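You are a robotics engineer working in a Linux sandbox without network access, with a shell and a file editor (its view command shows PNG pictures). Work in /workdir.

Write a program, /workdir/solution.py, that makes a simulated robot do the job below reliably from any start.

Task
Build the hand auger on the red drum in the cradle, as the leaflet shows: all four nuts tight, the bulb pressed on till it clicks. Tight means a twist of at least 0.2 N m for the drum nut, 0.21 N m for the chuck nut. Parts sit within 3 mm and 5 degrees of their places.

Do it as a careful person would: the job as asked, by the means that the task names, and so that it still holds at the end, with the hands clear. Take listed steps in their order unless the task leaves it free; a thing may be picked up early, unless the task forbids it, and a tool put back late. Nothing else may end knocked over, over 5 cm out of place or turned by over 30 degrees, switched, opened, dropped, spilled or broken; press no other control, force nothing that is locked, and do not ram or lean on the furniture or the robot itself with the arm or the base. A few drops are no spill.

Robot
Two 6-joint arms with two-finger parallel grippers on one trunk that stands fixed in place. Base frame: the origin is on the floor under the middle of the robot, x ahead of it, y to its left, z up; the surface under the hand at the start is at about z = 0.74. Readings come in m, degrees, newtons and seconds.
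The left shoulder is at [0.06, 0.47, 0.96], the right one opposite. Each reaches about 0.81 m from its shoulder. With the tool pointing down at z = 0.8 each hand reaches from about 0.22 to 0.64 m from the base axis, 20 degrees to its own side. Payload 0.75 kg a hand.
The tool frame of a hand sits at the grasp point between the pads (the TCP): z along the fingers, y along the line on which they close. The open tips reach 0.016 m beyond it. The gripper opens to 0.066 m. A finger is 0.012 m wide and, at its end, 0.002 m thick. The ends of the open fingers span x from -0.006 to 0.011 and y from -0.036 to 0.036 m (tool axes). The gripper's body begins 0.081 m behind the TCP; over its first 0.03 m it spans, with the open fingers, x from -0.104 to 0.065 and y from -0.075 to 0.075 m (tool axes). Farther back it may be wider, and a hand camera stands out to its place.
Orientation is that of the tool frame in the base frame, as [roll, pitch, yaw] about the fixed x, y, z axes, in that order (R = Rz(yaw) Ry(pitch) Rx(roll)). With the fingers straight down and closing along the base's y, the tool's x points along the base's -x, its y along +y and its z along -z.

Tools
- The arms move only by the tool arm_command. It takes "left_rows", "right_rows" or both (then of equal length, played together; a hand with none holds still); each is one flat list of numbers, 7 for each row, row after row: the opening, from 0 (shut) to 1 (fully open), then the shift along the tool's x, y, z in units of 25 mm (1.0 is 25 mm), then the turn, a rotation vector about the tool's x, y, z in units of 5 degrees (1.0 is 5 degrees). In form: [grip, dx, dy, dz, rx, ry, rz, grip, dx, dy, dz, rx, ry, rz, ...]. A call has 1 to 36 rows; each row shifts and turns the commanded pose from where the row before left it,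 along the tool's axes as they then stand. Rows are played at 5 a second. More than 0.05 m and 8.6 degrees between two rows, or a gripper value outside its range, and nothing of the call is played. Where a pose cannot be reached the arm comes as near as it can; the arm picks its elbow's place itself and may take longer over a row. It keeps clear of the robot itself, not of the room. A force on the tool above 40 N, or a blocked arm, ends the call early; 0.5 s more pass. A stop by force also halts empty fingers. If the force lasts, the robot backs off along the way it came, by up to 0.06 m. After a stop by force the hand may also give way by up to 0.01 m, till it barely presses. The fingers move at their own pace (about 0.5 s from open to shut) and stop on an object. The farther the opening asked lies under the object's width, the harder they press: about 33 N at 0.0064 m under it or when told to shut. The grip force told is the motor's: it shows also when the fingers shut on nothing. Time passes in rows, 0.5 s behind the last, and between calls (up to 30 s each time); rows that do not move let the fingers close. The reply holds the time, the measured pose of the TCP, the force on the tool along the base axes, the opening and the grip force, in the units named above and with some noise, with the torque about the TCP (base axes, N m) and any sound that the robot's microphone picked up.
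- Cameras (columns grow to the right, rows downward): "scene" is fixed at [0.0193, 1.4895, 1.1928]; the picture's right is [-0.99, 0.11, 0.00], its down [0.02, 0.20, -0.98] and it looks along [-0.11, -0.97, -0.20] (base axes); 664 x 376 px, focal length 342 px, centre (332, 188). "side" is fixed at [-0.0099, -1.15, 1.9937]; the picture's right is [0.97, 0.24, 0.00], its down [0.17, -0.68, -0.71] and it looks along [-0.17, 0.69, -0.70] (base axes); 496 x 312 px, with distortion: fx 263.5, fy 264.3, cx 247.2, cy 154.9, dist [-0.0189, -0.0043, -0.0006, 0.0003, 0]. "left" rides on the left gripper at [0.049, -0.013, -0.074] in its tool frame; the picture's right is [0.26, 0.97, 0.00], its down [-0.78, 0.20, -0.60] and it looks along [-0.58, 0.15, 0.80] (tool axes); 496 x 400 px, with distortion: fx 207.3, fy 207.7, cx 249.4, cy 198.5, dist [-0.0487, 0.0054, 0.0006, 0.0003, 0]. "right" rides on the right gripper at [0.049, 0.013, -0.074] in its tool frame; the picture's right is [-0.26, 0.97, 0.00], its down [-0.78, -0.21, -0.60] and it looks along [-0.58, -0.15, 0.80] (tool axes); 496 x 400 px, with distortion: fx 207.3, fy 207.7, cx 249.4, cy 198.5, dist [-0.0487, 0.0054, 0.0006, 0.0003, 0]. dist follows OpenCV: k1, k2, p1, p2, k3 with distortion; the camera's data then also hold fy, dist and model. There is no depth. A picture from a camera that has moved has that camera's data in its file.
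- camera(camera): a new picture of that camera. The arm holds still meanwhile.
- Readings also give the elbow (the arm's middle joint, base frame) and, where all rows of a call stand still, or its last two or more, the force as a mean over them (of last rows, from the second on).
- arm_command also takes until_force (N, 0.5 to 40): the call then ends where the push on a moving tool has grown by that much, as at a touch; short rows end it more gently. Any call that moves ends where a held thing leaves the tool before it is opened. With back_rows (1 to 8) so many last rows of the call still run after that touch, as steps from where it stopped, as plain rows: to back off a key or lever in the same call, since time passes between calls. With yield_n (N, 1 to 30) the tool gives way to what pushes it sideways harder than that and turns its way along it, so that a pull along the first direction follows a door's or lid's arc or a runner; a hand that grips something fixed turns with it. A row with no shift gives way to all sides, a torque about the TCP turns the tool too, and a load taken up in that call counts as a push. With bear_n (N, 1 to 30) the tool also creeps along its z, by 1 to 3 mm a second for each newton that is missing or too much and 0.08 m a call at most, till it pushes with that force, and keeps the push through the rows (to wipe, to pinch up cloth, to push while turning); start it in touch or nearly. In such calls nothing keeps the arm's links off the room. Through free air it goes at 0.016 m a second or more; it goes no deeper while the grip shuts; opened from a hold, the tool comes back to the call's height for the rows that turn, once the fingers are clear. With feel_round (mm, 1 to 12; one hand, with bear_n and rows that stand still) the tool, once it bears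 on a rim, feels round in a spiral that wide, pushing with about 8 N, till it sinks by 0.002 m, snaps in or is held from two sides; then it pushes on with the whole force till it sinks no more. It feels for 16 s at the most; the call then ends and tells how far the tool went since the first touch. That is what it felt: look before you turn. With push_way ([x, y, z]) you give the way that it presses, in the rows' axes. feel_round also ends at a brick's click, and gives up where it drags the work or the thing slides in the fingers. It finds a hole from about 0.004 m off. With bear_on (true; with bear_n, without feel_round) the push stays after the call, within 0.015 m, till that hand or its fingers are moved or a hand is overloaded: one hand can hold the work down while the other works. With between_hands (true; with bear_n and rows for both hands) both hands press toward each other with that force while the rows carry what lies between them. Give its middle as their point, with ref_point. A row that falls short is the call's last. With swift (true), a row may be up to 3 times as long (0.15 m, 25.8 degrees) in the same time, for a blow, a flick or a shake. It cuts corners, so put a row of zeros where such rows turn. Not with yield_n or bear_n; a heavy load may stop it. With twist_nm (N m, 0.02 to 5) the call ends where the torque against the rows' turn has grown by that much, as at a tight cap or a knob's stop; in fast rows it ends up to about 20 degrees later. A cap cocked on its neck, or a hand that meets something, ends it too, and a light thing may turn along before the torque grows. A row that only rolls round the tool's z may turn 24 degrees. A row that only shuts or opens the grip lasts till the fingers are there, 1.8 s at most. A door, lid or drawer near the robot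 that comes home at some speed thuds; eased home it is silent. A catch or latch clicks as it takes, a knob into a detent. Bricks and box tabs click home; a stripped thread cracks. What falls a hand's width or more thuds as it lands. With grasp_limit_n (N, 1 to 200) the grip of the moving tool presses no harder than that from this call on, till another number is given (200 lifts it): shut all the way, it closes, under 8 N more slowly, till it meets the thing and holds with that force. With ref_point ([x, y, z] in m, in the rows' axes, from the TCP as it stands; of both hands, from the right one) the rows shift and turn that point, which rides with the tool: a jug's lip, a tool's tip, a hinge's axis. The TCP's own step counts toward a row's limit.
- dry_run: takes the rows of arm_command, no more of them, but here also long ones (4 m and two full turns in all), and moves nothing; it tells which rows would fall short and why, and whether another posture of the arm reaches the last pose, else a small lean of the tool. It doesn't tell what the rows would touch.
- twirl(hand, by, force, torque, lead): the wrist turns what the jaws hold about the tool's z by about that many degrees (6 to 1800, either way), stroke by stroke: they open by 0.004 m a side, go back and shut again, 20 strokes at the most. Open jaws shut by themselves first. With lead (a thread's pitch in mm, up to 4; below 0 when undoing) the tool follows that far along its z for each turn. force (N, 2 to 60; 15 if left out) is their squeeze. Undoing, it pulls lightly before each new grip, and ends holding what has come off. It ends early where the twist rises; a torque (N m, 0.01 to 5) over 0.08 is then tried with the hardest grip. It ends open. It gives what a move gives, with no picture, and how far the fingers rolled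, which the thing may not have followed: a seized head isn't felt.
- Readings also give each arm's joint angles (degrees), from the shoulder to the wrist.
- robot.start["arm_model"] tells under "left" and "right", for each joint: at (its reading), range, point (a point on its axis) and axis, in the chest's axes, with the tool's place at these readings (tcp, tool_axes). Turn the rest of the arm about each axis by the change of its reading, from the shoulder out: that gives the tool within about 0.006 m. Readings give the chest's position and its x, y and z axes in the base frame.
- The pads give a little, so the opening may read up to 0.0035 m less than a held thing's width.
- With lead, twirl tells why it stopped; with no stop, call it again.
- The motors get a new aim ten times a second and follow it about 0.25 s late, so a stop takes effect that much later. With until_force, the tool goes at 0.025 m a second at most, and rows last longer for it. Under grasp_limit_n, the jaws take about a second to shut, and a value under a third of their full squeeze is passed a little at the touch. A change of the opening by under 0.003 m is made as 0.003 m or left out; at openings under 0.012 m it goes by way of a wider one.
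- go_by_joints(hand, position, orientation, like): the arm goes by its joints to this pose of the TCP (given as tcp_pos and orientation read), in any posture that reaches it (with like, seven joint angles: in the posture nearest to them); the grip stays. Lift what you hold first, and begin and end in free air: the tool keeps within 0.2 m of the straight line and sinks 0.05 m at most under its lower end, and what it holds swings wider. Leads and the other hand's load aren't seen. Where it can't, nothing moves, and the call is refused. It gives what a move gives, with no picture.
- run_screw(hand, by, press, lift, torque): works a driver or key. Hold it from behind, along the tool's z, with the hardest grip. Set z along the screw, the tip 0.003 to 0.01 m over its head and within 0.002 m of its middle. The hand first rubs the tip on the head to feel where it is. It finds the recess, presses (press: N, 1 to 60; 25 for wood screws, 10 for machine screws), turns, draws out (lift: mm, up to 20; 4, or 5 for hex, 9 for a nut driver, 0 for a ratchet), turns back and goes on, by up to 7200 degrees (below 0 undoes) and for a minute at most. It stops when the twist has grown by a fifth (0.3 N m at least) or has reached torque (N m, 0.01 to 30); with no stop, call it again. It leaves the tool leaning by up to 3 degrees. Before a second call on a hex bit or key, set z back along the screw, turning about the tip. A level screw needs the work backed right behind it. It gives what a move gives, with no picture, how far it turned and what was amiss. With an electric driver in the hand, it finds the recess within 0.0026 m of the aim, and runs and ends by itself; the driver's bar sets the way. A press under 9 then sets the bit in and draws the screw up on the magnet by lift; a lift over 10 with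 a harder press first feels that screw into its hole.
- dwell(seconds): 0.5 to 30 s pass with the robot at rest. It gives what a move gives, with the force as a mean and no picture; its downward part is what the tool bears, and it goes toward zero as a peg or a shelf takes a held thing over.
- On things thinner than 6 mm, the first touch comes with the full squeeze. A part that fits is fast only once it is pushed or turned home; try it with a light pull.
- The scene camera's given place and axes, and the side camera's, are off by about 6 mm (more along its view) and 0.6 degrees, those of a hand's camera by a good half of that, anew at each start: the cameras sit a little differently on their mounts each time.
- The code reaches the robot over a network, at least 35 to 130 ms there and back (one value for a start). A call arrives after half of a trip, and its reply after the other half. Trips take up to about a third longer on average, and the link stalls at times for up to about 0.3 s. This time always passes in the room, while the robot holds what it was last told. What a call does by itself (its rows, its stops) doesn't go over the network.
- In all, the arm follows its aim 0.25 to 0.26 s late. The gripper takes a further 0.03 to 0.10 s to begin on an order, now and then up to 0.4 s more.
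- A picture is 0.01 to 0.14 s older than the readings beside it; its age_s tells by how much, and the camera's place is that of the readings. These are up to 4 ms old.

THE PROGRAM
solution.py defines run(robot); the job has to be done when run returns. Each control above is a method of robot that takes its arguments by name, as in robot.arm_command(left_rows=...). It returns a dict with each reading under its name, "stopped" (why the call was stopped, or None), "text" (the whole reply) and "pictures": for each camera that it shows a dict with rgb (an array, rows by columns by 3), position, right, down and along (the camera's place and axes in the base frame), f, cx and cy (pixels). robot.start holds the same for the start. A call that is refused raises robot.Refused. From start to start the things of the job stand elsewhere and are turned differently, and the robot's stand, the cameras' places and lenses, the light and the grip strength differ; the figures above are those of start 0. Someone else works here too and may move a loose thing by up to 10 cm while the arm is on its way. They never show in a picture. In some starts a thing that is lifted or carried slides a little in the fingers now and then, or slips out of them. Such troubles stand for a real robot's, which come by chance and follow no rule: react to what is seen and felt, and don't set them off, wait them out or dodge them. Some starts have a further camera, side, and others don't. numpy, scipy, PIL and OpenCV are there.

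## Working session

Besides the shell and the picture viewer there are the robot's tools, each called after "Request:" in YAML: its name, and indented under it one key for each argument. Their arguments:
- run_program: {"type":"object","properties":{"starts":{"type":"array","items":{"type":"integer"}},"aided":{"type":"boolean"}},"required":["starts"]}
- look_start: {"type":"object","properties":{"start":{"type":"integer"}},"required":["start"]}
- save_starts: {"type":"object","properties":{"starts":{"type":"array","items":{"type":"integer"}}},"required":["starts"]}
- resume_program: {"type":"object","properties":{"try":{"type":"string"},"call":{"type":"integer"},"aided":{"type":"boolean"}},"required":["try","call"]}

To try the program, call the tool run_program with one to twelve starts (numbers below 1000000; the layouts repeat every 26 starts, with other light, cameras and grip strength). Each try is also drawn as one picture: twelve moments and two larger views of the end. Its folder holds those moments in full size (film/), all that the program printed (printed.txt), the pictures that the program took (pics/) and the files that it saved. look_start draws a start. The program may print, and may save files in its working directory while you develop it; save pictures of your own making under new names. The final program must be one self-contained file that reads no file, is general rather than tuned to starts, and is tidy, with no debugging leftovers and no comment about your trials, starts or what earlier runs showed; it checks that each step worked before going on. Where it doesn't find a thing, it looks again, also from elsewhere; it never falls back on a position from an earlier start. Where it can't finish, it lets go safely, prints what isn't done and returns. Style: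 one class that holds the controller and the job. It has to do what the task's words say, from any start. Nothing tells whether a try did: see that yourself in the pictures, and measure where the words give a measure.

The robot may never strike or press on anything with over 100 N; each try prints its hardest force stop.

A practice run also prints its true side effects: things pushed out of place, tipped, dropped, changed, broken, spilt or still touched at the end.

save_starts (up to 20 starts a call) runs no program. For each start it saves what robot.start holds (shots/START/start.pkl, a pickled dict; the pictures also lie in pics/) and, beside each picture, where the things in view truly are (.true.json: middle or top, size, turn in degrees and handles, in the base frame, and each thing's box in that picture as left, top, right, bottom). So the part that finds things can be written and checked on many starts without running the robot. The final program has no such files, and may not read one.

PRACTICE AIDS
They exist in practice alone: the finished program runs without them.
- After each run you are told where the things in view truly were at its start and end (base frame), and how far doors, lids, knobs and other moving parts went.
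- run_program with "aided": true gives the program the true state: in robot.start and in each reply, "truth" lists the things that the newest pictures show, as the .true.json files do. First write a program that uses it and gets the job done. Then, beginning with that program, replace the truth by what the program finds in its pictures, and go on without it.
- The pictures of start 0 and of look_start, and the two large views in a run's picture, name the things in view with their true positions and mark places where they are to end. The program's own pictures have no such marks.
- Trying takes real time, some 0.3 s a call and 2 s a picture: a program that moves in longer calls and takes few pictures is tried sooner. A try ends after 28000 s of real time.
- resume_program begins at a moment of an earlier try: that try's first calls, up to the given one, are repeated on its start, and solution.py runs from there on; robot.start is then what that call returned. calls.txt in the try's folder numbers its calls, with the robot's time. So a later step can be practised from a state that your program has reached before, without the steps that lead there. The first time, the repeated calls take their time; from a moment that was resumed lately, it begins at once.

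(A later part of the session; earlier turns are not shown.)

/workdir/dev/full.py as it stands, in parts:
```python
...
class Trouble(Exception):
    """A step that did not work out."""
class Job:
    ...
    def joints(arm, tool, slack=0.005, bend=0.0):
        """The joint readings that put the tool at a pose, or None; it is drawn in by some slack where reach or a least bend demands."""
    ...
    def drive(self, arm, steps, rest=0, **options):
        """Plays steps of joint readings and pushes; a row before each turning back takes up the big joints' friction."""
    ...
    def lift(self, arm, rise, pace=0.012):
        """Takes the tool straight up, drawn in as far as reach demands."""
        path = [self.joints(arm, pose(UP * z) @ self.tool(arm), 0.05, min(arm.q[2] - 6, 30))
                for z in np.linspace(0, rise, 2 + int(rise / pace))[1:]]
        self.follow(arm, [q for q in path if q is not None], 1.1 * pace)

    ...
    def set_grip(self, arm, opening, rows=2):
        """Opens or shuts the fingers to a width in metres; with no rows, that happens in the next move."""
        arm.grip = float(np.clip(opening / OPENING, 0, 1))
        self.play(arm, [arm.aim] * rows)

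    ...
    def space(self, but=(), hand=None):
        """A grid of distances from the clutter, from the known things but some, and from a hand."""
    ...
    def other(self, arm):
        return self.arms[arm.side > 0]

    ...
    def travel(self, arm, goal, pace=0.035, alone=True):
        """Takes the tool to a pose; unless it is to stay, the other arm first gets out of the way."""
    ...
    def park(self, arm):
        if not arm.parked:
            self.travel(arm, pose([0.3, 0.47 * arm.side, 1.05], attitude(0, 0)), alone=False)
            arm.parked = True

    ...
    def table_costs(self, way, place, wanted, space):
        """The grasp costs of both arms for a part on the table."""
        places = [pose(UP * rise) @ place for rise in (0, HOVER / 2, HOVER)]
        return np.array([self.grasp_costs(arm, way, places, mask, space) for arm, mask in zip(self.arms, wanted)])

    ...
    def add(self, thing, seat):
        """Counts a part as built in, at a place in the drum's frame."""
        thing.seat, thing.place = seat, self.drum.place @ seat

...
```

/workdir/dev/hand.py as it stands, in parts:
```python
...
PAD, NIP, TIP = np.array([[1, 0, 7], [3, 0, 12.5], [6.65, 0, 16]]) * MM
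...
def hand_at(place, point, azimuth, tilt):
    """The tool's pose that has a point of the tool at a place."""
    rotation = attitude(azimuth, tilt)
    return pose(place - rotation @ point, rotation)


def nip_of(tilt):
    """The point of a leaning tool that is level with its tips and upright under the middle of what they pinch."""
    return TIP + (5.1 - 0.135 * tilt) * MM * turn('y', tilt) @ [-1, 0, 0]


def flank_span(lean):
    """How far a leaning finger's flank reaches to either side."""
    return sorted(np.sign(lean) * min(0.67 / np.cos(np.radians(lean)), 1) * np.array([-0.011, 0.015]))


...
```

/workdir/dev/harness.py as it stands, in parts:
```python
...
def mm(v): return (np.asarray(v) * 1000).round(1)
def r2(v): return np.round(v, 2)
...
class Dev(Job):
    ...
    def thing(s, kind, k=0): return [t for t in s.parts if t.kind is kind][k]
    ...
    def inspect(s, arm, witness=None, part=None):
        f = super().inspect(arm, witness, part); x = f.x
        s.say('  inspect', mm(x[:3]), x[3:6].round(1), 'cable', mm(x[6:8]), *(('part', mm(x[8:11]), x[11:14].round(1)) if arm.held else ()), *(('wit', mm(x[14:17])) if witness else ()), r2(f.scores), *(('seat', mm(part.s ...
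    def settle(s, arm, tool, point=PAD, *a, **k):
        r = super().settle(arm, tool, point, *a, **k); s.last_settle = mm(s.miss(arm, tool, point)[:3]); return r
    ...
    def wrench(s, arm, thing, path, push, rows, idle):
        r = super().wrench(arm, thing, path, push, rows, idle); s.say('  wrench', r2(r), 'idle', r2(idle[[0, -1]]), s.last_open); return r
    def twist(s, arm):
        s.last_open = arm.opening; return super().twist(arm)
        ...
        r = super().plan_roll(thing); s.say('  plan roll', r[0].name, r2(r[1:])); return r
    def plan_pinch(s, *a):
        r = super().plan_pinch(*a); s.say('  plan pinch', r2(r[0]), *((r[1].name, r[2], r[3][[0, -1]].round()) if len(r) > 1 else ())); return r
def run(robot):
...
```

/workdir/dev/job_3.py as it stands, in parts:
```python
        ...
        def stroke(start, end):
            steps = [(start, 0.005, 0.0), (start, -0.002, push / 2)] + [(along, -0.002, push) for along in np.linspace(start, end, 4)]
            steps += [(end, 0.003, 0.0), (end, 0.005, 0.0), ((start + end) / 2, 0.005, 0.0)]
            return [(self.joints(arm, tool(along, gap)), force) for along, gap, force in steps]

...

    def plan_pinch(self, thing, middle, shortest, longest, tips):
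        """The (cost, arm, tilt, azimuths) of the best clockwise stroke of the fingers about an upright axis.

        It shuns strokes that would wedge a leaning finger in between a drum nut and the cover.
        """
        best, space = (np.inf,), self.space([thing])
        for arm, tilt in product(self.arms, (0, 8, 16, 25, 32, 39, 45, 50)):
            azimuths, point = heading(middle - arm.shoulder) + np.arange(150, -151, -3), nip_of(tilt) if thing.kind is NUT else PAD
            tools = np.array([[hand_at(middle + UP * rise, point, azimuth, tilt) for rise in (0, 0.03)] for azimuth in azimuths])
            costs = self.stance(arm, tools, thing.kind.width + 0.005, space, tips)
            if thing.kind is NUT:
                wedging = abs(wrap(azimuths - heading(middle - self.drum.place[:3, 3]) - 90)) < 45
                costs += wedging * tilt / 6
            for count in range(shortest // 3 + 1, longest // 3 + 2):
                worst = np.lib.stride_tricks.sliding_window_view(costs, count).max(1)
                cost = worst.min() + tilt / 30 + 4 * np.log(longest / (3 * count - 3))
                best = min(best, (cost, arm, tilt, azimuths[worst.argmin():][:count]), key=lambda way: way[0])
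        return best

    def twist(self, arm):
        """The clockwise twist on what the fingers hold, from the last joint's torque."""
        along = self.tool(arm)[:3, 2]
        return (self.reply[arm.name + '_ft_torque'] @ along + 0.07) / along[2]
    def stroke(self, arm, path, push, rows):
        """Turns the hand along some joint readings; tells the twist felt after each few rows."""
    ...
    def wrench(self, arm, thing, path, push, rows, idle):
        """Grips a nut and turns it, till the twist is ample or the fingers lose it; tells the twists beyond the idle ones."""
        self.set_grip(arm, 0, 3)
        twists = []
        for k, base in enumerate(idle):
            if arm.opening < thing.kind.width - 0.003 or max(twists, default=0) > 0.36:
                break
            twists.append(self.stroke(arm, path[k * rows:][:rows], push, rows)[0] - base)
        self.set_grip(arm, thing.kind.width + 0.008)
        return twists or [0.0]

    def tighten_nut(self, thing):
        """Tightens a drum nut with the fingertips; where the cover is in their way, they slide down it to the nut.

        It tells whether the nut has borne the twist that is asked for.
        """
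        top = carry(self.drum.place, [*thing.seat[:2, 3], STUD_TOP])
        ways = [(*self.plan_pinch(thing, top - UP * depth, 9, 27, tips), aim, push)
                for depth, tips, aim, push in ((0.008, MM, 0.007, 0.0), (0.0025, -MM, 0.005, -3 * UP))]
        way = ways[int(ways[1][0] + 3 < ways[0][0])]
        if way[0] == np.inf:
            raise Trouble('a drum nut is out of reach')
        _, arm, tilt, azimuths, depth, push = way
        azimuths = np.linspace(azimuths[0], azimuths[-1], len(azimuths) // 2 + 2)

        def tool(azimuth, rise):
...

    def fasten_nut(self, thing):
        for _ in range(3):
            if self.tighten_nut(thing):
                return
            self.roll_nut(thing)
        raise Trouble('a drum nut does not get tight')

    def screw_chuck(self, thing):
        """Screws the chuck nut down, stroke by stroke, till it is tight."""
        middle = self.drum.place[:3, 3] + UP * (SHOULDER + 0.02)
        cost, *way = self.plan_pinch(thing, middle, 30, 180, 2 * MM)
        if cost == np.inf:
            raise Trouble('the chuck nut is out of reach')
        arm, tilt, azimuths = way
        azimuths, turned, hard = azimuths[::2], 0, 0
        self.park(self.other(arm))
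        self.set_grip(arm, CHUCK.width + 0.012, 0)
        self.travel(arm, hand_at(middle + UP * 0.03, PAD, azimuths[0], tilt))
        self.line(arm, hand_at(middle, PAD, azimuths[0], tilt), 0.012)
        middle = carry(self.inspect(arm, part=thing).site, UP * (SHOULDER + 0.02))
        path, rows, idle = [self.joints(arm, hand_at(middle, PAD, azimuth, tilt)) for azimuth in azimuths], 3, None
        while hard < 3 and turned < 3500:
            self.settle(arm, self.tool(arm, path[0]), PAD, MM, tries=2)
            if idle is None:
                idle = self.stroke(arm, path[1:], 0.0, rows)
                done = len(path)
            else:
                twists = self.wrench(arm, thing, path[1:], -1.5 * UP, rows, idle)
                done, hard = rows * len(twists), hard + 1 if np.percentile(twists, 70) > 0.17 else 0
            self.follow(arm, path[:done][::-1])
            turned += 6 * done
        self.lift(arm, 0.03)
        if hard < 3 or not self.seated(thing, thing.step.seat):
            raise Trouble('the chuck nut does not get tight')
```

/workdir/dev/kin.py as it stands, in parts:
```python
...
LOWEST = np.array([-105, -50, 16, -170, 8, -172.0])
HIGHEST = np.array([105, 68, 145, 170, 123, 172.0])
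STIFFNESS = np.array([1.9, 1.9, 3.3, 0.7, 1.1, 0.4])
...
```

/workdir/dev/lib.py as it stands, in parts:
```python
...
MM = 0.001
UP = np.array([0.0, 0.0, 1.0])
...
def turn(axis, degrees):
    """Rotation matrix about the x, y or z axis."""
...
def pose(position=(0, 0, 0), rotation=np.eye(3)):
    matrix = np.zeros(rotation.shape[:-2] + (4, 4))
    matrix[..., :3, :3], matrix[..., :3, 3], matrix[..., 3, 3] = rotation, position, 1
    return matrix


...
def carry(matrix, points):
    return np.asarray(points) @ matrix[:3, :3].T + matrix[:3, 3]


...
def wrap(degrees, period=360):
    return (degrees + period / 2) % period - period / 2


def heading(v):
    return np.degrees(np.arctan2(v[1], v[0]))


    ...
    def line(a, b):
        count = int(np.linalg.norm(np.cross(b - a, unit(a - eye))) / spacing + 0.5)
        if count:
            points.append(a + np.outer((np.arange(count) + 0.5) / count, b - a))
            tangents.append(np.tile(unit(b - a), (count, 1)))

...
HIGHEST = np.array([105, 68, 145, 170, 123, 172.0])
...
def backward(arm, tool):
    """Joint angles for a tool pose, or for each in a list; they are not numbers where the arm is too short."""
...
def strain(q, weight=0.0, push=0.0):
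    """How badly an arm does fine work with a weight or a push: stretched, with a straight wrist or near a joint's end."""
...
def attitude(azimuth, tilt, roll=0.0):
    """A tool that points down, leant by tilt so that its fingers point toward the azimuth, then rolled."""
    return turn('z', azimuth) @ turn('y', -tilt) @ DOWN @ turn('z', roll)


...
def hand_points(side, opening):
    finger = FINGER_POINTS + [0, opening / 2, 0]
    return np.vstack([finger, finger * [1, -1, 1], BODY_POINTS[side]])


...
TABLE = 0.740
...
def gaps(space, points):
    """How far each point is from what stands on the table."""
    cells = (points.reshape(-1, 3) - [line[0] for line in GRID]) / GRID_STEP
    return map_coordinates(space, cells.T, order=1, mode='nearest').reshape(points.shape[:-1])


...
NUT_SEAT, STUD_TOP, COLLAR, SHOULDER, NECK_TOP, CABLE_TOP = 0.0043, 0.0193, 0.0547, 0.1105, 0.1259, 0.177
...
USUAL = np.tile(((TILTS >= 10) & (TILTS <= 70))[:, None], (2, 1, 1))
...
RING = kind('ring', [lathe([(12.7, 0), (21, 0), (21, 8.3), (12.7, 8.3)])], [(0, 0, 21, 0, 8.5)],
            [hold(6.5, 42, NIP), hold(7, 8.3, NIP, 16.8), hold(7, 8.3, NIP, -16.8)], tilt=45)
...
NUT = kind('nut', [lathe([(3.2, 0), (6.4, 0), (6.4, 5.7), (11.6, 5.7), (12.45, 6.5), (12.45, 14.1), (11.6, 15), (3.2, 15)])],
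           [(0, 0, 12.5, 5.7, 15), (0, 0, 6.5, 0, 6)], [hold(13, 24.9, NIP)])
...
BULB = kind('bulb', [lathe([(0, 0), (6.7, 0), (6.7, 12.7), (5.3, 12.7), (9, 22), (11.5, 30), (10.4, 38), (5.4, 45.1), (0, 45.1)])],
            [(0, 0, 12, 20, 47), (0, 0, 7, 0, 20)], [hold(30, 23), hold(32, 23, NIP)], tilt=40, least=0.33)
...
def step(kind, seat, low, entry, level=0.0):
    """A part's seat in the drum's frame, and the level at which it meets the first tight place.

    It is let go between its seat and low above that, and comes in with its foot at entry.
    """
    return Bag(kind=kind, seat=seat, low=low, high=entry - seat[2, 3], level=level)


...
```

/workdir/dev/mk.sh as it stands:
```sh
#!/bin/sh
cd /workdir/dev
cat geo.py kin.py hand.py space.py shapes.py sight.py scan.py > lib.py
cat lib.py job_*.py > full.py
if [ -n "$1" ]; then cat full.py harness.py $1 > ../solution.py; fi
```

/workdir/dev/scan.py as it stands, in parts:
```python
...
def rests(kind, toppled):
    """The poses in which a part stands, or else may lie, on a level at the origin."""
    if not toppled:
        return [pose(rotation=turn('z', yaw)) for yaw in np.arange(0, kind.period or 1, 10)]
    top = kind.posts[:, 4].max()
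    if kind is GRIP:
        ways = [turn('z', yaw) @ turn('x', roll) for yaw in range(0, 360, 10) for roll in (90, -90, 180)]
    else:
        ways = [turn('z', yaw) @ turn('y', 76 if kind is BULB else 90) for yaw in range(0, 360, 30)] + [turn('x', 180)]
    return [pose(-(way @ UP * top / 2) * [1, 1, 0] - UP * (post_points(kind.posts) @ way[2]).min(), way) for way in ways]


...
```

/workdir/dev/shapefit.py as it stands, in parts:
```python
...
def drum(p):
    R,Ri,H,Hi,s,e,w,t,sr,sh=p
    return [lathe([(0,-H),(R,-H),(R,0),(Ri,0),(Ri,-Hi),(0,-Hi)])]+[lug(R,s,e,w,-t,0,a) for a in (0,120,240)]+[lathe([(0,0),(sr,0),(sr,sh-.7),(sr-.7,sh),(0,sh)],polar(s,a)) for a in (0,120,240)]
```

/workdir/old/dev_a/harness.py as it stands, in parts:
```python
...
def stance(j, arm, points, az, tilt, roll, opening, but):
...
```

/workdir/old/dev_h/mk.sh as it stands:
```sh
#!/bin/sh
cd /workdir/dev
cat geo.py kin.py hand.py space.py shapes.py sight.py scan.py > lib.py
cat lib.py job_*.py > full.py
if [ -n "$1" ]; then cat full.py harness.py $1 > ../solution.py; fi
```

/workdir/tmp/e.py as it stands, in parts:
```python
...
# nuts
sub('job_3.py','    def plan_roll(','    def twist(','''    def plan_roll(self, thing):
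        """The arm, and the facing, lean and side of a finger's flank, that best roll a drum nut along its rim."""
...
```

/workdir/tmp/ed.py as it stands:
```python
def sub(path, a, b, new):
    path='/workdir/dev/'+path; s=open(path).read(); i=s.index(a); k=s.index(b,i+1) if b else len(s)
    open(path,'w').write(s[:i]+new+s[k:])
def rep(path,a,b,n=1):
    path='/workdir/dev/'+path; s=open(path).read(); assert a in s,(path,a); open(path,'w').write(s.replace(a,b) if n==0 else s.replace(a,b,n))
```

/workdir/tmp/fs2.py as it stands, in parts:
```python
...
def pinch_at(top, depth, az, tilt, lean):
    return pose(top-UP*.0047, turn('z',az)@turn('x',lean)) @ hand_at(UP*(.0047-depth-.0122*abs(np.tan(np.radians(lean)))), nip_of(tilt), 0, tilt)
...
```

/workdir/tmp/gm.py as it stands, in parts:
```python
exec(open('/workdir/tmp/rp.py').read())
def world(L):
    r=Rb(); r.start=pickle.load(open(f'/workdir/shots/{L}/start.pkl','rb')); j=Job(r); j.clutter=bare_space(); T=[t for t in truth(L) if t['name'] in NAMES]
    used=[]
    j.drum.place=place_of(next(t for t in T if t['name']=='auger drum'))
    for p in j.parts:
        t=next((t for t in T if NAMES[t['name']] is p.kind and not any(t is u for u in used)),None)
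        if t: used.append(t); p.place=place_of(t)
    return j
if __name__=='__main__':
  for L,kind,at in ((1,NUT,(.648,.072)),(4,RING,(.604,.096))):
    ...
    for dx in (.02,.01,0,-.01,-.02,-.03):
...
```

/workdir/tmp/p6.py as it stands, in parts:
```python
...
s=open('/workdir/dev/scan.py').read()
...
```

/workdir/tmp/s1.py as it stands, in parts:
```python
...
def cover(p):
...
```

```bash
cd /workdir/tmp; cat > gm4.py <<'E'
exec(open('/workdir/tmp/gm.py').read().split("if __name__")[0])
HIGHEST[1]=69.5
L,kind,at=(1,NUT,(.648,.072)) if sys.argv[1]=='1' else (4,RING,(.604,.096))
j=world(L); th=min((t for t in j.parts if t.kind is kind),key=lambda t:np.hypot(*(t.place[:2,3]-at))); j.add(j.parts[0],j.parts[0].step.seat) if L==4 else 0
sp=j.space([th]+([j.parts[6]] if L==1 else []))
if L==1:
    print('    ',' '.join('%4d'%(dy*1000) for dy in np.arange(.14,-.141,-.02)))
    for dx in (0,-.01,-.02,-.03,-.04,-.06,-.08):
        print('%+3.0f'%(dx*1000),' '.join('%4.1f'%min(j.table_costs(w,pose([dx,dy,0])@th.place,USUAL,sp).min() for w in kind.holds) for dy in np.arange(.14,-.141,-.02)))
out=[]; top=th.place[:3,3]+UP*(.0155 if L==1 else .003)
for arm in j.arms:
  for op,fy in ((0,0),(.066,.033),(.066,-.033),(.033,.0165),(.033,-.0165)):
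    P=hand_points(arm.side,op); h=heading(top-arm.shoulder)
    ways=list(product(range(-70,71,7),range(10,61,4),range(-180,180,15)))
    R=np.array([attitude(h+s,t,r) for s,t,r in ways]); T=pose(top-R@np.array([.002,fy,.016]),R)
    ok=np.isfinite(strain(backward(arm,T)))
    if not ok.any(): continue
    T=T[ok]; ways=np.array(ways)[ok]; W=P@T[:,:3,:3].transpose(0,2,1)+T[:,None,:3,3]
    g=np.minimum(gaps(sp,W),W[...,2]-TABLE+.01*(P[:,2]>0)); m=g.argmin(1); g=g.min(1)
    for k in np.argsort(-g)[:3]: out.append((g[k],arm.name,op,fy,ways[k],backward(arm,T[k]).round(),mm(P[m[k]])))
for o in sorted(out,key=lambda o:-o[0])[:12]: print(mm(o[0]),*o[1:])
E
(python3 gm4.py 1 > tg1.txt 2>&1 & python3 gm4.py 4 > tg2.txt 2>&1; wait); cat tg1.txt; echo; cat tg2.txt
```

```text
      140  120  100   80   60   39   19    0  -20  -40  -60  -80 -100 -120 -140
 +0  0.2  0.6  1.4  inf  inf  inf  inf  inf  inf  inf  inf  inf  1.4  0.6  0.2
-10  0.3  1.0  1.8  inf  inf  inf  inf  inf  inf  inf  inf  2.9  0.8  0.2  0.2
-20  0.6  1.7  inf  inf  inf  inf  inf  inf  inf  inf  2.2  1.2  0.4  0.2  0.0
-30  1.2  inf  inf  inf  inf  inf  inf  inf  inf  inf  1.4  0.7  0.2  0.1  0.0
-40  1.6  inf  inf  inf  inf  inf  inf  inf  inf  2.9  0.8  0.2  0.2  0.0  0.0
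-60  1.9  inf  inf  inf  inf  inf  inf  inf  3.0  0.8  0.2  0.2  0.0  0.0  0.0
-80  inf  inf  inf  inf  inf  inf  inf  inf  0.9  0.2  0.1  0.0  0.0  0.0  0.0
-0.6 left 0.066 0.033 [14 42  0] [-41.  68.  42.  26.  33. -37.] [ 33.   51.9 -75. ]
-0.6 left 0.033 0.0165 [21 42  0] [-41.  69.  39.  31.  37. -47.] [ 33.   40.4 -75. ]
-0.6 left 0.066 0.033 [-35  54 -60] [-26.  68.  44. -60.  40.  21.] [ 33.   40.4 -85. ]
-1.1 left 0.066 -0.033 [ -7  38 135] [-35.  69.  35.  -6.  38. 144.] [-86.7 -21.  -85. ]
-1.7 left 0.066 0.033 [ -7  38 -30] [-35.  68.  38.  -6.  37. -21.] [ 33.   63.5 -75. ]
-2.7 left 0.066 -0.033 [-28  50 105] [-28.  67.  44. -48.  35. 171.] [ -3.6 -50.3 -75. ]
-2.8 left 0.033 0.0165 [-28  46 -60] [-28.  68.  42. -42.  37.   1.] [ 33.   51.9 -95. ]
-2.8 left 0.066 -0.033 [-28  46 105] [-29.  69.  37. -38.  40. 161.] [ -3.6 -58.7 -75. ]
-2.8 left 0.033 -0.0165 [-28  46 105] [-28.  68.  42. -42.  37. 165.] [ -3.6 -42.2 -75. ]
-3.4 left 0.033 0.0165 [ -21   42 -165] [ -28.   69.   39.  -31.   37. -119.] [-24.6  50.5 -62. ]
-3.7 left 0.033 -0.0165 [-14  38 120] [-32.  68.  38. -16.  38. 145.] [-15. -75. -85.]
-3.9 left 0 0 [ -28   42 -165] [ -27.   69.   40.  -36.   41. -109.] [-15.  75. -75.]

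-6.8 left 0.066 -0.033 [-49  58 105] [ -22.   65.   56.  -71.   52. -150.] [-21.4 -38.  -34. ]
-6.8 left 0.066 0.033 [-49  18  60] [-29.  67.  39. -16.  64. 120.] [-27.  -39.6 -50. ]
-7.1 left 0.066 -0.033 [-49  54 105] [ -23.   64.   54.  -65.   51. -156.] [-11.8  35.4  -8. ]
-7.6 left 0.066 0.033 [-49  38 -75] [-27.  69.  37. -38.  57.  -2.] [ 27.3  38.  -34. ]
-7.7 left 0.066 -0.033 [-49  50 105] [ -24.   64.   51.  -58.   51. -162.] [-24.2 -38.8 -42. ]
-8.0 left 0.066 0.033 [-35  14  75] [-31.  66.  39. -10.  64. 117.] [-24.2  38.8 -42. ]
-8.7 left 0.033 -0.0165 [-49  38  90] [-26.  69.  39. -39.  56. 165.] [-21.4 -31.8 -34. ]
-9.1 left 0.033 -0.0165 [-49  42  90] [-25.  67.  43. -45.  54. 171.] [-21.4 -31.8 -34. ]
-9.9 left 0.033 -0.0165 [-49  58  90] [ -21.   67.   53.  -71.   53. -165.] [-24.2 -22.3 -42. ]
-10.4 left 0 0 [-49  54  90] [ -21.   67.   53.  -66.   52. -168.] [-24.2  -5.8 -42. ]
-10.7 left 0.033 0.0165 [-49  50 -90] [-23.  68.  47. -57.  53.   3.] [ 27.3  31.8 -34. ]
-10.8 left 0.033 0.0165 [-49  42 -90] [-25.  69.  41. -44.  55. -10.] [ 27.3  31.8 -34. ]
```

```bash
cd /workdir; cat tmp/fs2.py; cat tmp/nuts.py; python3 tmp/nuts.py 050_start73 050_start69 049_start42 050_start74 050_start71 2>&1 | cut -c1-260; grep -n -B1 -A14 "fasten_nut" runs/050_start73/out.txt | grep -E "plan pinch|wrench|=====" | cut -c1-170 | head -24
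```

```text
exec(open('/workdir/tmp/gm.py').read().split("if __name__")[0])
def pinch_at(top, depth, az, tilt, lean):
    return pose(top-UP*.0047, turn('z',az)@turn('x',lean)) @ hand_at(UP*(.0047-depth-.0122*abs(np.tan(np.radians(lean)))), nip_of(tilt), 0, tilt)
for L in map(int,sys.argv[1:]):
    j=world(L)
    for p in j.parts[:5]: j.add(p,p.step.seat)
    j.parts=j.parts[:5]; th=j.parts[2]; top=carry(j.drum.place,[*th.seat[:2,3],STUD_TOP]); sp=j.space([th]); print(L,top)
    for depth,tips in ((.006,MM),(.004,0)):
      for lean in (0,8,16,24,32):
        res=[]
        for arm in j.arms:
          for tilt in (8,16,25,32,39,45,50,56,62):
            azs=heading(top-arm.shoulder)+np.arange(90,-91,-3)
            T=np.array([[pinch_at(top+UP*r,depth,a,tilt,-lean*arm.side) for r in (0,.03)] for a in azs]); c=j.stance(arm,T,NUT.width+.005,sp,tips)
            for count in (10,8,6):
                w=np.lib.stride_tricks.sliding_window_view(c,count).max(1); k=w.argmin()
                res.append((round(w.min()+tilt/30+4*np.log(27/(3*count-3)),2),arm.name[0],tilt,round(azs[k]),round(azs[k+count-1])))
        print(' depth',depth,'lean',lean,[tuple(map(str,r)) for r in sorted(res)[:2] if r[0]<np.inf])
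import pickle, numpy as np, sys, re
for run in sys.argv[1:]:
    L=pickle.load(open(f'/workdir/runs/{run}/log.pkl','rb')); out=open(f'/workdir/runs/{run}/out.txt').read()
    seq={0:[],1:[],2:[],3:[]}; c0=None; G=max(max(e['r'].get('left_grip_force',0),e['r'].get('right_grip_force',0)) for e in L)
    for e in L:
        T=e['r'].get('truth')
        if e['name']!='camera' or not T: continue
        for t in T:
            if t['name']=='auger drum' and c0 is None: c0=np.array(t['centre'][:2])-[.012,0]
        for t in T:
            if t['name']=='drum nut' and .805<t['centre'][2]<.823 and c0 is not None:
                d=np.array(t['centre'][:2])-c0; seq[int(round(np.degrees(np.arctan2(d[1],d[0]))/120))%3].append((e['tag'][:2],round(t['centre'][2]*1000),t['yaw']))
    for k in range(3):
        m=re.search(r'===== %02dfasten(.*?)(MARK|Stopped)'%(8+k), out, re.S)
        if not m or not seq[k]: continue
        s=m.group(1); P=re.findall(r'plan pinch (\S+)( \w+ \d+ \[[^\]]*\])?', s)[:2]; w=int(float(P[1][0])+3<float(P[0][0]))
        W=re.findall(r'wrench \[([^\]]*)\] idle \[[^\]]*\] (\S+)', s); tw=[np.array(a.split(),float) for a,b in W]
        if not tw: continue
        rolled=[y for t,z,y in seq[k] if t<'%02d'%(8+k)][-1]; d=lambda y:round((y-seq[k][0][2]+180)%360-180)
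        print(run[:3],run[9:],k,'G%.0f'%G,'push' if w else 'deep',re.sub(r' +',' ',P[w][1]),'z',seq[k][-1][1],'D',d(rolled),d(seq[k][-1][2]),'n',len(W),'med %.2f max %.2f'%(np.median(np.concatenate(tw[1:] or tw)),max(map(max,tw))),'open',' '.join('%.1f'%(1000*float(b)) for a,b in W))
050 73 0 G27 push  left 45 [-74. -83.] z 814 D -4 -10 n 10 med 0.11 max 0.43 open 23.4 23.4 23.4 23.4 23.4 19.7 19.5 23.4 23.4 20.2
050 73 1 G27 deep  left 25 [-37. -64.] z 814 D -7 -27 n 5 med 0.18 max 0.29 open 23.5 23.5 23.5 23.4 23.5
050 73 2 G27 deep  right 25 [68. 41.] z 814 D -8 -29 n 4 med 0.25 max 0.37 open 23.7 23.9 23.8 23.7
050 69 0 G32 push  left 45 [-73. -91.] z 814 D 0 -24 n 5 med 0.14 max 0.32 open 22.3 23.2 22.9 23.5 22.6
050 69 1 G32 deep  left 25 [-50. -77.] z 814 D -10 -32 n 4 med 0.27 max 0.36 open 23.8 23.8 23.8 23.8
050 69 2 G32 deep  right 25 [68. 41.] z 814 D -12 -33 n 4 med 0.25 max 0.36 open 23.8 23.8 23.8 23.5
049 42 0 G34 push  left 45 [-73. -85.] z 814 D -9 -26 n 7 med 0.15 max 0.37 open 23.3 22.7 23.1 23.3 23.1 22.3 23.3
049 42 1 G34 deep  left 0 [96. 69.] z 814 D 138 -28 n 9 med 0.06 max 0.38 open 23.5 23.5 23.7 23.5 23.3 23.5 23.5 23.5 23.1
049 42 2 G34 deep  right 25 [74. 47.] z 814 D -8 -30 n 4 med 0.23 max 0.34 open 23.5 23.5 23.5 23.5
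050 74 0 G23 push  left 39 [-72. -96.] z 814 D -7 -24 n 7 med 0.12 max 0.32 open 19.4 5.4 23.5 22.4 23.8 22.7 22.7
050 74 1 G23 deep  left 25 [-54. -81.] z 814 D -8 -28 n 4 med 0.22 max 0.36 open 23.8 24.0 23.8 23.8
050 74 2 G23 deep  left 0 [ -87. -114.] z 814 D -14 -30 n 3 med 0.23 max 0.33 open 23.8 24.0 24.0
050 71 0 G34 push  left 45 [-73. -94.] z 814 D -10 -28 n 4 med 0.11 max 0.37 open 23.4 23.2 20.2 22.9
050 71 1 G34 deep  left 25 [-38. -65.] z 814 D -12 -35 n 4 med 0.30 max 0.40 open 23.6 23.6 23.8 23.6
050 71 2 G34 deep  right 25 [65. 38.] z 814 D -9 -32 n 4 med 0.26 max 0.41 open 23.6 23.6 23.6 23.8
88:[400 1170s 1658 132] ===== 08fasten_nut nut
89-[400 1170s 1658 132]   plan pinch inf
90-[400 1170s 1658 133]   plan pinch 8.87 left 45 [-74. -83.]
92-[414 1191s 1690 133]   wrench [0.11 0.14 0.11] idle [-0.07 -0.1 ] 0.0234
94-[423 1202s 1714 134]   wrench [0.] idle [-0.07 -0.1 ] 0.0234
97-[433 1214s 1736 134]   wrench [-inf] idle [-0.07 -0.1 ] 0.0234
101-[461 1361s 1966 136]   plan pinch inf
102-[461 1361s 1966 136]   plan pinch 8.87 left 45 [-74. -83.]
120:[539 1456s 2134 139] ===== 09fasten_nut nut
121-[539 1456s 2134 139]   plan pinch 0.98 left 25 [-37. -64.]
122-[539 1456s 2134 140]   plan pinch 0.95 left 25 [-31. -58.]
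124-[558 1484s 2168 140]   wrench [0.15 0.17 0.29 0.24 0.25 0.2 ] idle [-0.12 -0.14] 0.0235
126-[572 1500s 2195 141]   wrench [0.16 0.1  0.21 0.2  0.21 0.22] idle [-0.12 -0.14] 0.0235
128-[587 1517s 2221 141]   wrench [0.12 0.06 0.1  0.2  0.22 0.1 ] idle [-0.12 -0.14] 0.0235
130-[601 1533s 2246 142]   wrench [0.19 0.17 0.12 0.18 0.25 0.21] idle [-0.12 -0.14] 0.0234
132-[616 1550s 2274 142]   wrench [0.24 0.15 0.12 0.1  0.26 0.29] idle [-0.12 -0.14] 0.0235
134:[618 1553s 2275 142] ===== 10fasten_nut nut
135-[618 1553s 2275 142]   plan pinch 0.95 right 25 [68. 41.]
136-[618 1553s 2276 143]   plan pinch 0.94 right 25 [65. 38.]
138-[639 1583s 2314 143]   wrench [0.17 0.2  0.26 0.28 0.22 0.16] idle [-0.09 -0.1 ] 0.0237
140-[652 1599s 2342 144]   wrench [0.21 0.27 0.3  0.29 0.24 0.17] idle [-0.09 -0.1 ] 0.0239
142-[664 1614s 2360 144]   wrench [0.19 0.17 0.27 0.36] idle [-0.09 -0.1 ] 0.0238
144-[675 1626s 2378 145]   wrench [0.17 0.16 0.26 0.37] idle [-0.09 -0.1 ] 0.0237
146-[677 1629s 2380 145] ===== 11slide_on ring
```

```bash
cd /workdir/tmp; sed -i 's/HIGHEST = np.array(\[105, 68,/HIGHEST = np.array([105, 69,/' ../dev/kin.py; sh ../dev/mk.sh; sed -i 's/((.006,MM),(.004,0))/((.005,.5*MM),(.0025,-MM))/; s/(0,8,16,24,32)/(0,12,18,24,30,38)/; s/(10,8,6)/(10,8,6,4)/; s/\[:2\] if r/[:1] if r/' fs2.py; (python3 fs2.py 21 17 19 > tg1.txt 2>&1 & python3 fs2.py 25 22 23 > tg2.txt 2>&1; wait); cat tg1.txt tg2.txt | tr -d "'"
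```

```text
21 [0.608 0.05  0.822]
 depth 0.005 lean 0 []
 depth 0.005 lean 12 []
 depth 0.005 lean 18 [(8.48, l, 45, -55, -64)]
 depth 0.005 lean 24 [(8.05, l, 45, -49, -58)]
 depth 0.005 lean 30 []
 depth 0.005 lean 38 []
 depth 0.0025 lean 0 [(8.93, l, 45, -73, -82)]
 depth 0.0025 lean 12 [(8.51, l, 45, -61, -70)]
 depth 0.0025 lean 18 [(6.49, l, 50, -55, -70)]
 depth 0.0025 lean 24 [(6.07, l, 45, -46, -61)]
 depth 0.0025 lean 30 [(5.86, l, 45, -40, -55)]
 depth 0.0025 lean 38 []
17 [0.608 0.1   0.822]
 depth 0.005 lean 0 []
 depth 0.005 lean 12 []
 depth 0.005 lean 18 [(7.58, l, 16, -13, -22)]
 depth 0.005 lean 24 [(5.73, l, 39, -46, -61)]
 depth 0.005 lean 30 []
 depth 0.005 lean 38 []
 depth 0.0025 lean 0 [(6.25, l, 45, -73, -88)]
 depth 0.0025 lean 12 [(5.92, l, 45, -61, -76)]
 depth 0.0025 lean 18 [(4.74, l, 45, -52, -73)]
 depth 0.0025 lean 24 [(4.39, l, 45, -46, -67)]
 depth 0.0025 lean 30 [(3.97, l, 16, -4, -25)]
 depth 0.0025 lean 38 []
19 [0.557 0.    0.822]
 depth 0.005 lean 0 []
 depth 0.005 lean 12 []
 depth 0.005 lean 18 [(6.22, l, 39, -52, -67)]
 depth 0.005 lean 24 [(4.7, l, 45, -46, -67)]
 depth 0.005 lean 30 []
 depth 0.005 lean 38 []
 depth 0.0025 lean 0 [(6.32, l, 45, -73, -88)]
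 depth 0.0025 lean 12 [(5.95, l, 45, -61, -76)]
 depth 0.0025 lean 18 [(4.7, l, 45, -52, -73)]
 depth 0.0025 lean 24 [(4.35, l, 45, -46, -67)]
 depth 0.0025 lean 30 [(4.41, l, 45, -43, -64)]
 depth 0.0025 lean 38 []
25 [0.658 0.    0.822]
 depth 0.005 lean 0 []
 depth 0.005 lean 12 []
 depth 0.005 lean 18 []
 depth 0.005 lean 24 []
 depth 0.005 lean 30 []
 depth 0.005 lean 38 []
 depth 0.0025 lean 0 []
 depth 0.0025 lean 12 []
 depth 0.0025 lean 18 []
 depth 0.0025 lean 24 []
 depth 0.0025 lean 30 []
 depth 0.0025 lean 38 []
22 [0.608 0.15  0.822]
 depth 0.005 lean 0 []
 depth 0.005 lean 12 [(6.44, l, 16, -18, -27)]
 depth 0.005 lean 18 [(4.9, l, 16, -15, -30)]
 depth 0.005 lean 24 [(3.31, l, 16, -9, -36)]
 depth 0.005 lean 30 []
 depth 0.005 lean 38 []
 depth 0.0025 lean 0 [(4.34, l, 45, -72, -99)]
 depth 0.0025 lean 12 [(4.45, l, 45, -60, -81)]
 depth 0.0025 lean 18 [(3.56, l, 45, -51, -78)]
 depth 0.0025 lean 24 [(3.1, l, 16, -9, -36)]
 depth 0.0025 lean 30 [(2.39, l, 16, -6, -33)]
 depth 0.0025 lean 38 [(4.28, l, 8, -3, -18)]
23 [0.558 0.05  0.822]
 depth 0.005 lean 0 []
 depth 0.005 lean 12 [(7.08, l, 16, -19, -28)]
 depth 0.005 lean 18 [(4.87, l, 16, -13, -28)]
 depth 0.005 lean 24 [(3.73, l, 16, -10, -31)]
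 depth 0.005 lean 30 []
 depth 0.005 lean 38 []
 depth 0.0025 lean 0 [(3.83, l, 45, -73, -100)]
 depth 0.0025 lean 12 [(3.74, l, 45, -61, -88)]
 depth 0.0025 lean 18 [(3.45, l, 45, -52, -79)]
 depth 0.0025 lean 24 [(3.26, l, 39, -46, -73)]
 depth 0.0025 lean 30 [(2.29, l, 16, -7, -34)]
 depth 0.0025 lean 38 [(4.16, l, 8, -4, -19)]
```

```bash
cd /workdir/tmp; cat > e_8.py <<'E'
from ed import *
rep('hand.py',"def flank_span(",'''def pinch_at(top, azimuth, tilt, lean):
    """The tool's pose that has its tips at the top of a drum nut's rim; leant sideways, it pinches the rim across its corners."""
    middle, sink = 4.7 * MM, 12.2 * MM * abs(np.tan(np.radians(lean)))
    return pose(top - UP * middle, turn('z', azimuth) @ turn('x', lean)) @ hand_at(UP * (middle - sink), nip_of(tilt), 0, tilt)


def flank_span(''')
sub('job_3.py',"    def plan_pinch","    def twist",'''    def plan_pinch(self, thing, middle, shortest, longest, tips):
        """The cost, arm, tilt, lean and azimuths of the best clockwise stroke of the fingers about an upright axis.

        It shuns strokes that would wedge a tilted finger in between a drum nut and the cover.
        """
        best, space, small = Bag(cost=np.inf), self.space([thing]), thing.kind is NUT
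        for lean, arm, tilt in product((0, -21, 21, -29, 29) if small else (0,), self.arms, (0, 8, 16, 25, 32, 39, 45, 50)):
            if best.cost < abs(lean) / 10:
                break
            azimuths = heading(middle - arm.shoulder) + np.arange(150, -151, -3)
            tools = np.array([pinch_at(middle, azimuth, tilt, lean) if small else hand_at(middle, PAD, azimuth, tilt)
                              for azimuth in azimuths])
            costs = self.stance(arm, np.stack([tools, pose(UP * 0.03) @ tools], 1), thing.kind.width + 0.005, space, tips)
            costs += small * (abs(wrap(azimuths - heading(middle - self.drum.place[:3, 3]) - 90)) < 45) * tilt / 6
            for count in range(shortest // 3 + 1, longest // 3 + 2):
                worst = np.lib.stride_tricks.sliding_window_view(costs, count).max(1)
                cost = worst.min() + tilt / 30 + abs(lean) / 28 + 4 * np.log(longest / (3 * count - 3))
                if cost < best.cost:
                    best = Bag(cost=cost, arm=arm, tilt=tilt, lean=lean, azimuths=azimuths[worst.argmin():][:count])
        return best

''')
sub('job_3.py',"        self.set_grip(arm, 0, 3)\n        twists = []","        self.set_grip(arm, thing.kind.width + 0.008)",'''        self.set_grip(arm, 0, 3)
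        twists = []
        while len(twists) < len(idle) and max(twists, default=0) < 0.36 and arm.opening > thing.kind.width - 0.003:
            twist = self.stroke(arm, path[len(twists) * rows:][:rows], push, rows)[0] - idle[len(twists)]
            twists.append(twist if arm.opening > thing.kind.width - 0.003 else 0.0)
''')
sub('job_3.py',"        ways = [(*self.plan_pinch","    def fasten_nut",'''        deep, shallow = self.plan_pinch(thing, top - UP * 0.008, 9, 27, MM), self.plan_pinch(thing, top - UP * 0.0025, 9, 27, -MM)
        way, depth, push = (shallow, 0.005, -3 * UP) if shallow.cost + 3 < deep.cost else (deep, 0.007, 0.0)
        if way.cost == np.inf:
            raise Trouble('a drum nut is out of reach')
        arm, azimuths = way.arm, np.linspace(way.azimuths[0], way.azimuths[-1], len(way.azimuths) // 2 + 2)
        clear, least = 0.033 * abs(np.sin(np.radians(way.lean))), int(100 / (azimuths[0] - azimuths[-1])) + (way.tilt > 20)

        def tool(azimuth, rise):
            return pinch_at(top + UP * rise, azimuth, way.tilt, way.lean)

        def path(rise):
            return [self.joints(arm, tool(azimuth, rise)) for azimuth in azimuths[1:]]

        self.park(self.other(arm))
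        self.set_grip(arm, NUT.width + 0.008, 0)
        self.travel(arm, tool(azimuths[0], clear + 0.012))
        peaks, idle = [], self.stroke(arm, path(clear + 0.012), 0.0, 1)
        while len(peaks) < least or len(peaks) < least + 3 and sorted(peaks)[-3] < 0.25:
            self.line(arm, tool(azimuths[0], clear + 0.007), 0.01)
            top = carry(self.inspect(arm, part=thing).site, [*thing.seat[:2, 3], STUD_TOP])
            self.add(thing, pose([*thing.seat[:2, 3], NUT_SEAT]))
            if len(peaks) == least and max(peaks) < 0.15:
                break
            self.settle(arm, tool(azimuths[0], clear + 0.003), TIP, 0.7 * MM, tries=3)
            self.drive(arm, [(self.joints(arm, tool(azimuths[0], rise)), push) for rise in (clear / 2 - MM, -depth, -depth)])
            peaks.append(max(self.wrench(arm, thing, path(-depth), push, 1, idle)))
            self.lift(arm, clear + depth + 0.008, 0.008)
        self.lift(arm, 0.02)
        return sorted(peaks)[-2] > 0.2

''')
rep('job_3.py',"""        cost, *way = self.plan_pinch(thing, middle, 30, 180, 2 * MM)
        if cost == np.inf:
            raise Trouble('the chuck nut is out of reach')
        arm, tilt, azimuths = way
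        azimuths, turned, hard = azimuths[::2], 0, 0
""","""        way = self.plan_pinch(thing, middle, 30, 180, 2 * MM)
        if way.cost == np.inf:
            raise Trouble('the chuck nut is out of reach')
        arm, tilt, azimuths, turned, hard = way.arm, way.tilt, way.azimuths[::2], 0, 0
""")
rep('harness.py',"r2(r[0]), *((r[1].name, r[2], r[3][[0, -1]].round()) if len(r) > 1 else ())","r2(r.cost), *((r.arm.name, r.tilt, r.azimuths[[0, -1]].round(), 'lean', r.lean) if r.cost < np.inf else ())")
rep('scan.py',"""        ways = [turn('z', yaw) @ turn('y', 76 if kind is BULB else 90) for yaw in range(0, 360, 30)] + [turn('x', 180)]""",
"""        tilts = {'bulb': (76,), 'nut': (47, 90)}.get(kind.name, (90,))
        ways = [turn('z', yaw) @ turn('y', tilt) for yaw in range(0, 360, 30) for tilt in tilts] + [turn('x', 180)]""")
E
python3 e_8.py; sh ../dev/mk.sh; sed -i "s/P=re.findall(r'plan pinch (\\\\S+)( \\\\w+ \\\\d+ \\\\\[\[^\\\\\]\]\*\\\\\])?', s)/P=re.findall(r'plan pinch (\\\\S+)(.*)', s)/" nuts.py; grep -n "P=re" nuts.py | cut -c1-90
cat > pp.py <<'E'
exec(open('/workdir/tmp/gm.py').read().split("if __name__")[0])
for L in map(int,sys.argv[1:]):
    j=world(L)
    for p in j.parts[:5]: j.add(p,p.step.seat)
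    j.parts=j.parts[:5]; row=[]; t0=time.time()
    for th in j.parts[2:5]:
        top=carry(j.drum.place,[*th.seat[:2,3],STUD_TOP]); d,s=j.plan_pinch(th,top-UP*.008,9,27,MM),j.plan_pinch(th,top-UP*.0025,9,27,-MM); w=s if s.cost+3<d.cost else d
        row.append('%s %.1f'%('push' if w is s else 'deep',w.cost)+(' %s t%d lean%d %d..%d'%(w.arm.name[0],w.tilt,w.lean,*w.azimuths[[0,-1]]) if w.cost<np.inf else ''))
    print(L,j.drum.place[:2,3].round(3),' | '.join(row),'%.0fs'%(time.time()-t0),flush=True)
E
(python3 pp.py 21 17 22 14 19 5 > tg1.txt 2>&1 & python3 pp.py 23 7 9 6 10 25 > tg2.txt 2>&1; wait); cat tg1.txt tg2.txt; sh f.sh 049_start38 255 330 170 | head -40
```

```text
16:        s=m.group(1); P=re.findall(r'plan pinch (\S+)(.*)', s)[:2]; w=int(float(P[1][0]
21 [0.526 0.05 ] deep 9.0 l t39 lean-29 -40..-49 | deep 1.0 l t25 lean0 -36..-63 | deep 0.9 r t25 lean0 67..40 2s
17 [0.526 0.1  ] deep 4.8 l t16 lean-29 -4..-25 | deep 1.1 l t25 lean0 -47..-74 | deep 0.9 r t25 lean0 67..40 3s
22 [0.526 0.15 ] deep 3.5 l t16 lean-29 -6..-33 | deep 1.1 l t25 lean0 -51..-78 | deep 1.3 l t0 lean0 -87..-114 2s
14 [0.526 0.2  ] deep 2.8 l t16 lean-29 -8..-35 | deep 1.1 l t25 lean0 -52..-79 | deep 1.0 l t0 lean0 -89..-116 2s
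19 [0.475 0.   ] deep 6.0 l t16 lean-29 -4..-19 | deep 1.0 l t25 lean0 -37..-64 | deep 1.0 r t25 lean0 64..37 2s
5 [0.425 0.15 ] deep 0.9 l t0 lean0 33..6 | deep 1.6 l t25 lean0 -64..-91 | deep 0.9 l t0 lean0 -86..-113 1s
23 [0.476 0.05 ] deep 3.4 l t16 lean-29 -4..-31 | deep 1.1 l t25 lean0 -54..-81 | deep 0.9 r t25 lean0 68..41 3s
7 [0.475 0.1  ] deep 2.4 l t0 lean-21 14..-12 | deep 1.3 l t25 lean0 -59..-86 | deep 0.9 r t25 lean0 68..41 2s
9 [0.476 0.15 ] deep 2.0 l t0 lean-21 0..-26 | deep 1.3 l t25 lean0 -60..-87 | deep 0.9 l t0 lean0 -85..-112 1s
6 [0.476 0.2  ] deep 0.9 l t0 lean0 34..7 | deep 1.3 l t25 lean0 -60..-87 | deep 0.9 l t0 lean0 -87..-114 2s
10 [ 0.476 -0.1  ] deep 2.4 r t0 lean21 12..-14 | deep 0.9 l t25 lean0 -41..-68 | deep 1.3 r t25 lean0 86..59 3s
25 [0.576 0.   ] deep inf | deep 1.0 l t25 lean0 -37..-64 | deep 1.0 r t25 lean0 64..37 2s
```

```bash
cd /workdir/tmp; sed -i 's/shallow.cost + 3 < deep.cost/shallow.cost + 1.5 < deep.cost/' ../dev/job_3.py; sed -i 's/float(P\[1\]\[0\])+3/float(P[1][0])+1.5/' nuts.py; sh ../dev/mk.sh; cat f.sh; grep -E "nut|TROUBLE|Stopped|recover" ../runs/049_start38/out.txt | cut -c1-250 | head -24; (python3 mock.py 8 > m1.txt 2>&1 & python3 mock.py 10 > m2.txt 2>&1; wait); cat m1.txt m2.txt
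```

```text
#!/bin/sh
# f.sh RUN FROM TO
sed -n "/===== $2/,/MARK ${3:-$2}/p" /workdir/runs/$1/out.txt | sed -E 's/^\[([0-9]+) ([0-9]+)s [0-9]+ [0-9]+\]/\1 \2s/; s/ +/ /g; s/\[ /[/g; s/cable \[[^]]*\] //; s/np.float64//g' | grep -v "^ *File\|^ *~\|^ *\^" | cut -c1-${4:-200}
[44 57s 214 40] locate 12 coil 0.66 e[-9. -9. -3.] | cover 0.86 e[-10.  -6.   2.] | nut 0.67 e[  2. -11.   5.] | nut 0.61 e[-11.  -6.   1.] | nut 0.54 e[ -2. -10.  -4.] tilt77 | ring 0.57 e[ -1. -10.  -1.] | grip 0.68 e[-10.  -8.  -4.] | collet 0.55 
[74 151s 442 81] locate 12 coil 0.67 e[-1.  5. -3.] | cover 0.91 e[-3.  4. -0.] | nut 0.90 e[4. 4. 2.] | nut 0.88 e[ 1.  4. -2.] | nut 0.62 e[ 2.  5. -3.] tilt77 | ring 0.73 e[3. 5. 0.] | grip 0.87 e[-0.  6. -0.] | collet 0.82 e[3. 4. 1.] | chuck 0.7
[158 334s 718 114] ===== 05start_nut nut
[163 344s 726 116] find nut moved [ 1.  2. -1.] 0.95 e[5. 6. 1.]
[163 344s 729 117] plan nut [ 298. -224.  741.] left cost 4.02 hold 0 tilt 50 az -75 direct
[212 498s 882 121] ===== 06start_nut nut
[217 516s 896 122] find nut moved [-1.  0.  2.] 0.83 e[-0.  4.  1.]
[217 516s 901 124] plan nut [346. 129. 741.] left cost 0.74 hold 0 tilt 20 az -5 direct
[266 650s 1042 127] ===== 07start_nut nut
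[271 663s 1052 128] find nut moved [ 1. 10. 13.] 0.57 up88 e[1. 8. 3.] tilt77
[271 663s 1056 130] plan nut [471. -10. 755.] right cost 5.49 hold 0 tilt -8 az -103 ('via', array([280. ,  40. , 752.5]), array([ 0.77, -0.64,  0.  ]))
[293 708s 1090 134] find nut moved [ 1.  3. -3.] 0.57 up94 e[ 2. 10.  3.] tilt86
[293 708s 1091 134] TROUBLE there is no way to grip the nut ['start_nut', 'present', 'fetch', 'plan', 'plan']
[293 708s 1091 134] recover  [None, None]
[300 725s 1101 136] find nut moved [-0. -0. -0.] 0.55 up94 e[ 2. 10.  3.] tilt86
[300 725s 1101 136] TROUBLE there is no way to grip the nut ['start_nut', 'present', 'fetch', 'plan', 'plan']
[300 725s 1101 136] recover  [None, None]
[307 742s 1109 137] find nut moved [-0.  0. -0.] 0.57 up93 e[ 2. 10.  3.] tilt86
[307 742s 1109 138] TROUBLE there is no way to grip the nut ['start_nut', 'present', 'fetch', 'plan', 'plan']
Stopped: there is no way to grip the nut. Not done: run drum nut 3 down; tighten drum nut 1; tighten drum nut 2; tighten drum nut 3; put the thrust ring on; put the pistol grip on; point the pistol grip as in the leaflet; put the collet on; put the c
[307 742s 1109 138] recover  [None, None]
8 steps 14 clock 1651 ["[607 1432s 254 247] TROUBLE the collet does not sit in its place ['slide_on', 'let_be']\n", '[607 1432s 254 247] recover  [None, None]\n', "[687 1539s 317 309] TROUBLE the collet is not to be seen ['slide_on', 'present', 'fetch', 'find', 'find']\n", '[687 1539s 317 309] recover  [None, None]\n']
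10 steps 19 clock 1796 ['[785 1790s 276 269] recover  [None, None]\n']
```

```bash
cd /workdir/tmp; for L in 8 10; do sed -n '/===== 14/,/MARK 14/p' mock$L/out.txt | cut -c1-230 | head -14; grep -E "locate" mock$L/out.txt | head -3 | grep -oE "collet [^|]*"; grep "plan coil\|plan grip\|plan swing" mock$L/out.txt| cut -c1-200; done
```

```text
[568 1365s 239 232] ===== 14slide_on collet
[573 1378s 241 234] find collet moved [ 7. -1. -8.] 0.6 
[573 1378s 241 234] plan collet [ 439. -256.  742.] right cost 1.84 hold 0 tilt 50 az 90 direct
[575 1382s 242 235]   confirm True [-0.8  2.  -1.5] [0.75] 
[577 1384s 242 235]   confirm True [ 0.1 -0.5  0.4] [0.69 0.37] 
[581 1389s 243 236]   grasp 9.8 0.53 open 0.0148 0.0 lean [-0.1  0.4] 
[584 1399s 245 237]   grasp 0.1 0.18 open 0.0148 0.0 lean [-0. -0.] 
[584 1399s 245 237]   bring az 65 q [ 51.  43.  48.  17.  41. -23.] turned -25
[587 1404s 246 239]   grasp 0.1 0.18 open 0.0148 0.0 lean [-0. -0.] 
[589 1404s 251 243]   inspect [ 0.3 -0.  -0.1] [-0.1 -0.   0. ] cable [-0.2  0.1] part [-0.  0. -0.] [ 0. -0. -0.] wit [ 0. -0.  0.] [0.95 0.82 0.18 0.94 1.   0.  ]
[591 1406s 252 244]   grasp 0.1 0.36 open 0.0148 0.0 lean [-0.   0.1] 
[593 1406s 253 246]   inspect [ 0.3 -0.  -0.1] [-0.1 -0.   0. ] cable [-0.1  0.1] part [ 0.1 -0.  -0.2] [-0.  0.  0.] wit [-0.1 -0.   0. ] [0.95 0.98 0.34 0.94 0.98 0.99]
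[597 1413s 253 246]   lower [-0.  -0.  -0.2] -> [0. 0. 0.] foot z 167.9 F [-0.1, 0.7, 0.3]
[601 1420s 253 246]   lower [-0.  -0.  -0.2] -> [ 0. -0.  0.] foot z 121.8 F [-0.1, 0.7, 0.3]
collet 0.79 up90  
collet 0.78 up90  
collet 0.38 NONE 
[81 156s 131 127] plan coil [567. 314. 740.] left cost 0.02 hold 0 tilt 25 az -15 direct
[536 1306s 232 225] plan grip [646. 114. 740.] left cost 1.39 hold 0 tilt 40 az -67 direct
[564 1359s 243 235] ===== 14slide_on collet
[568 1370s 244 237] find collet moved [-0.  0.  0.] 0.81 up90 
[568 1370s 246 239] plan collet [ 306. -379.  747.] right cost 6.63 hold 0 tilt 5 az -163 ('via', array([340.,   0., 748.]), array([-0.77, -0.64,  0.  ]))
[570 1377s 247 239]   confirm True [-0.2  0.2  0. ] [0.95] up90 
[572 1379s 247 240]   confirm True [ 0.  -0.   0.1] [0.95 0.8 ] up89 
[576 1384s 247 240]   grasp 0.1 0.96 open 0.0148 0.1 lean [-54.5 -17.8] up89 
[579 1395s 248 240]   grasp 0.1 0.97 open 0.0148 0.1 lean [-43.9 -36.8] up90 
[579 1395s 248 240]   bring az -140 q [  62.   55.   51.   -7.   82. -156.] turned 0
[583 1402s 248 240]   lower [ 0.  0. -0.] -> [-0.  0. -0.] foot z -62.1 F [0.2, 0.3, 0.2]
[591 1421s 249 242] find collet moved [0. 0. 0.] 0.92 up89 
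[591 1421s 249 242] plan collet [340.   0. 748.] left cost 1.88 hold 0 tilt -29 az -140 direct
[594 1432s 250 242]   confirm True [-0.2 -0.4 -0.1] [0.96] up90 
[596 1434s 250 243]   confirm True [ 0.  -0.  -0.2] [0.98 0.97] up90 
[600 1439s 250 243]   grasp 0.3 0.94 open 0.0148 0.0 lean [-44.  -36.7] up90 
collet 0.81 up90  
collet 0.81 up90  
[79 153s 128 123] plan coil [579. 143. 740.] left cost 10.06 hold 0 tilt 55 az -5 direct
[532 1305s 235 227] plan grip [ 538. -262.  740.] right cost 0.71 hold 0 tilt 35 az 105 direct
```

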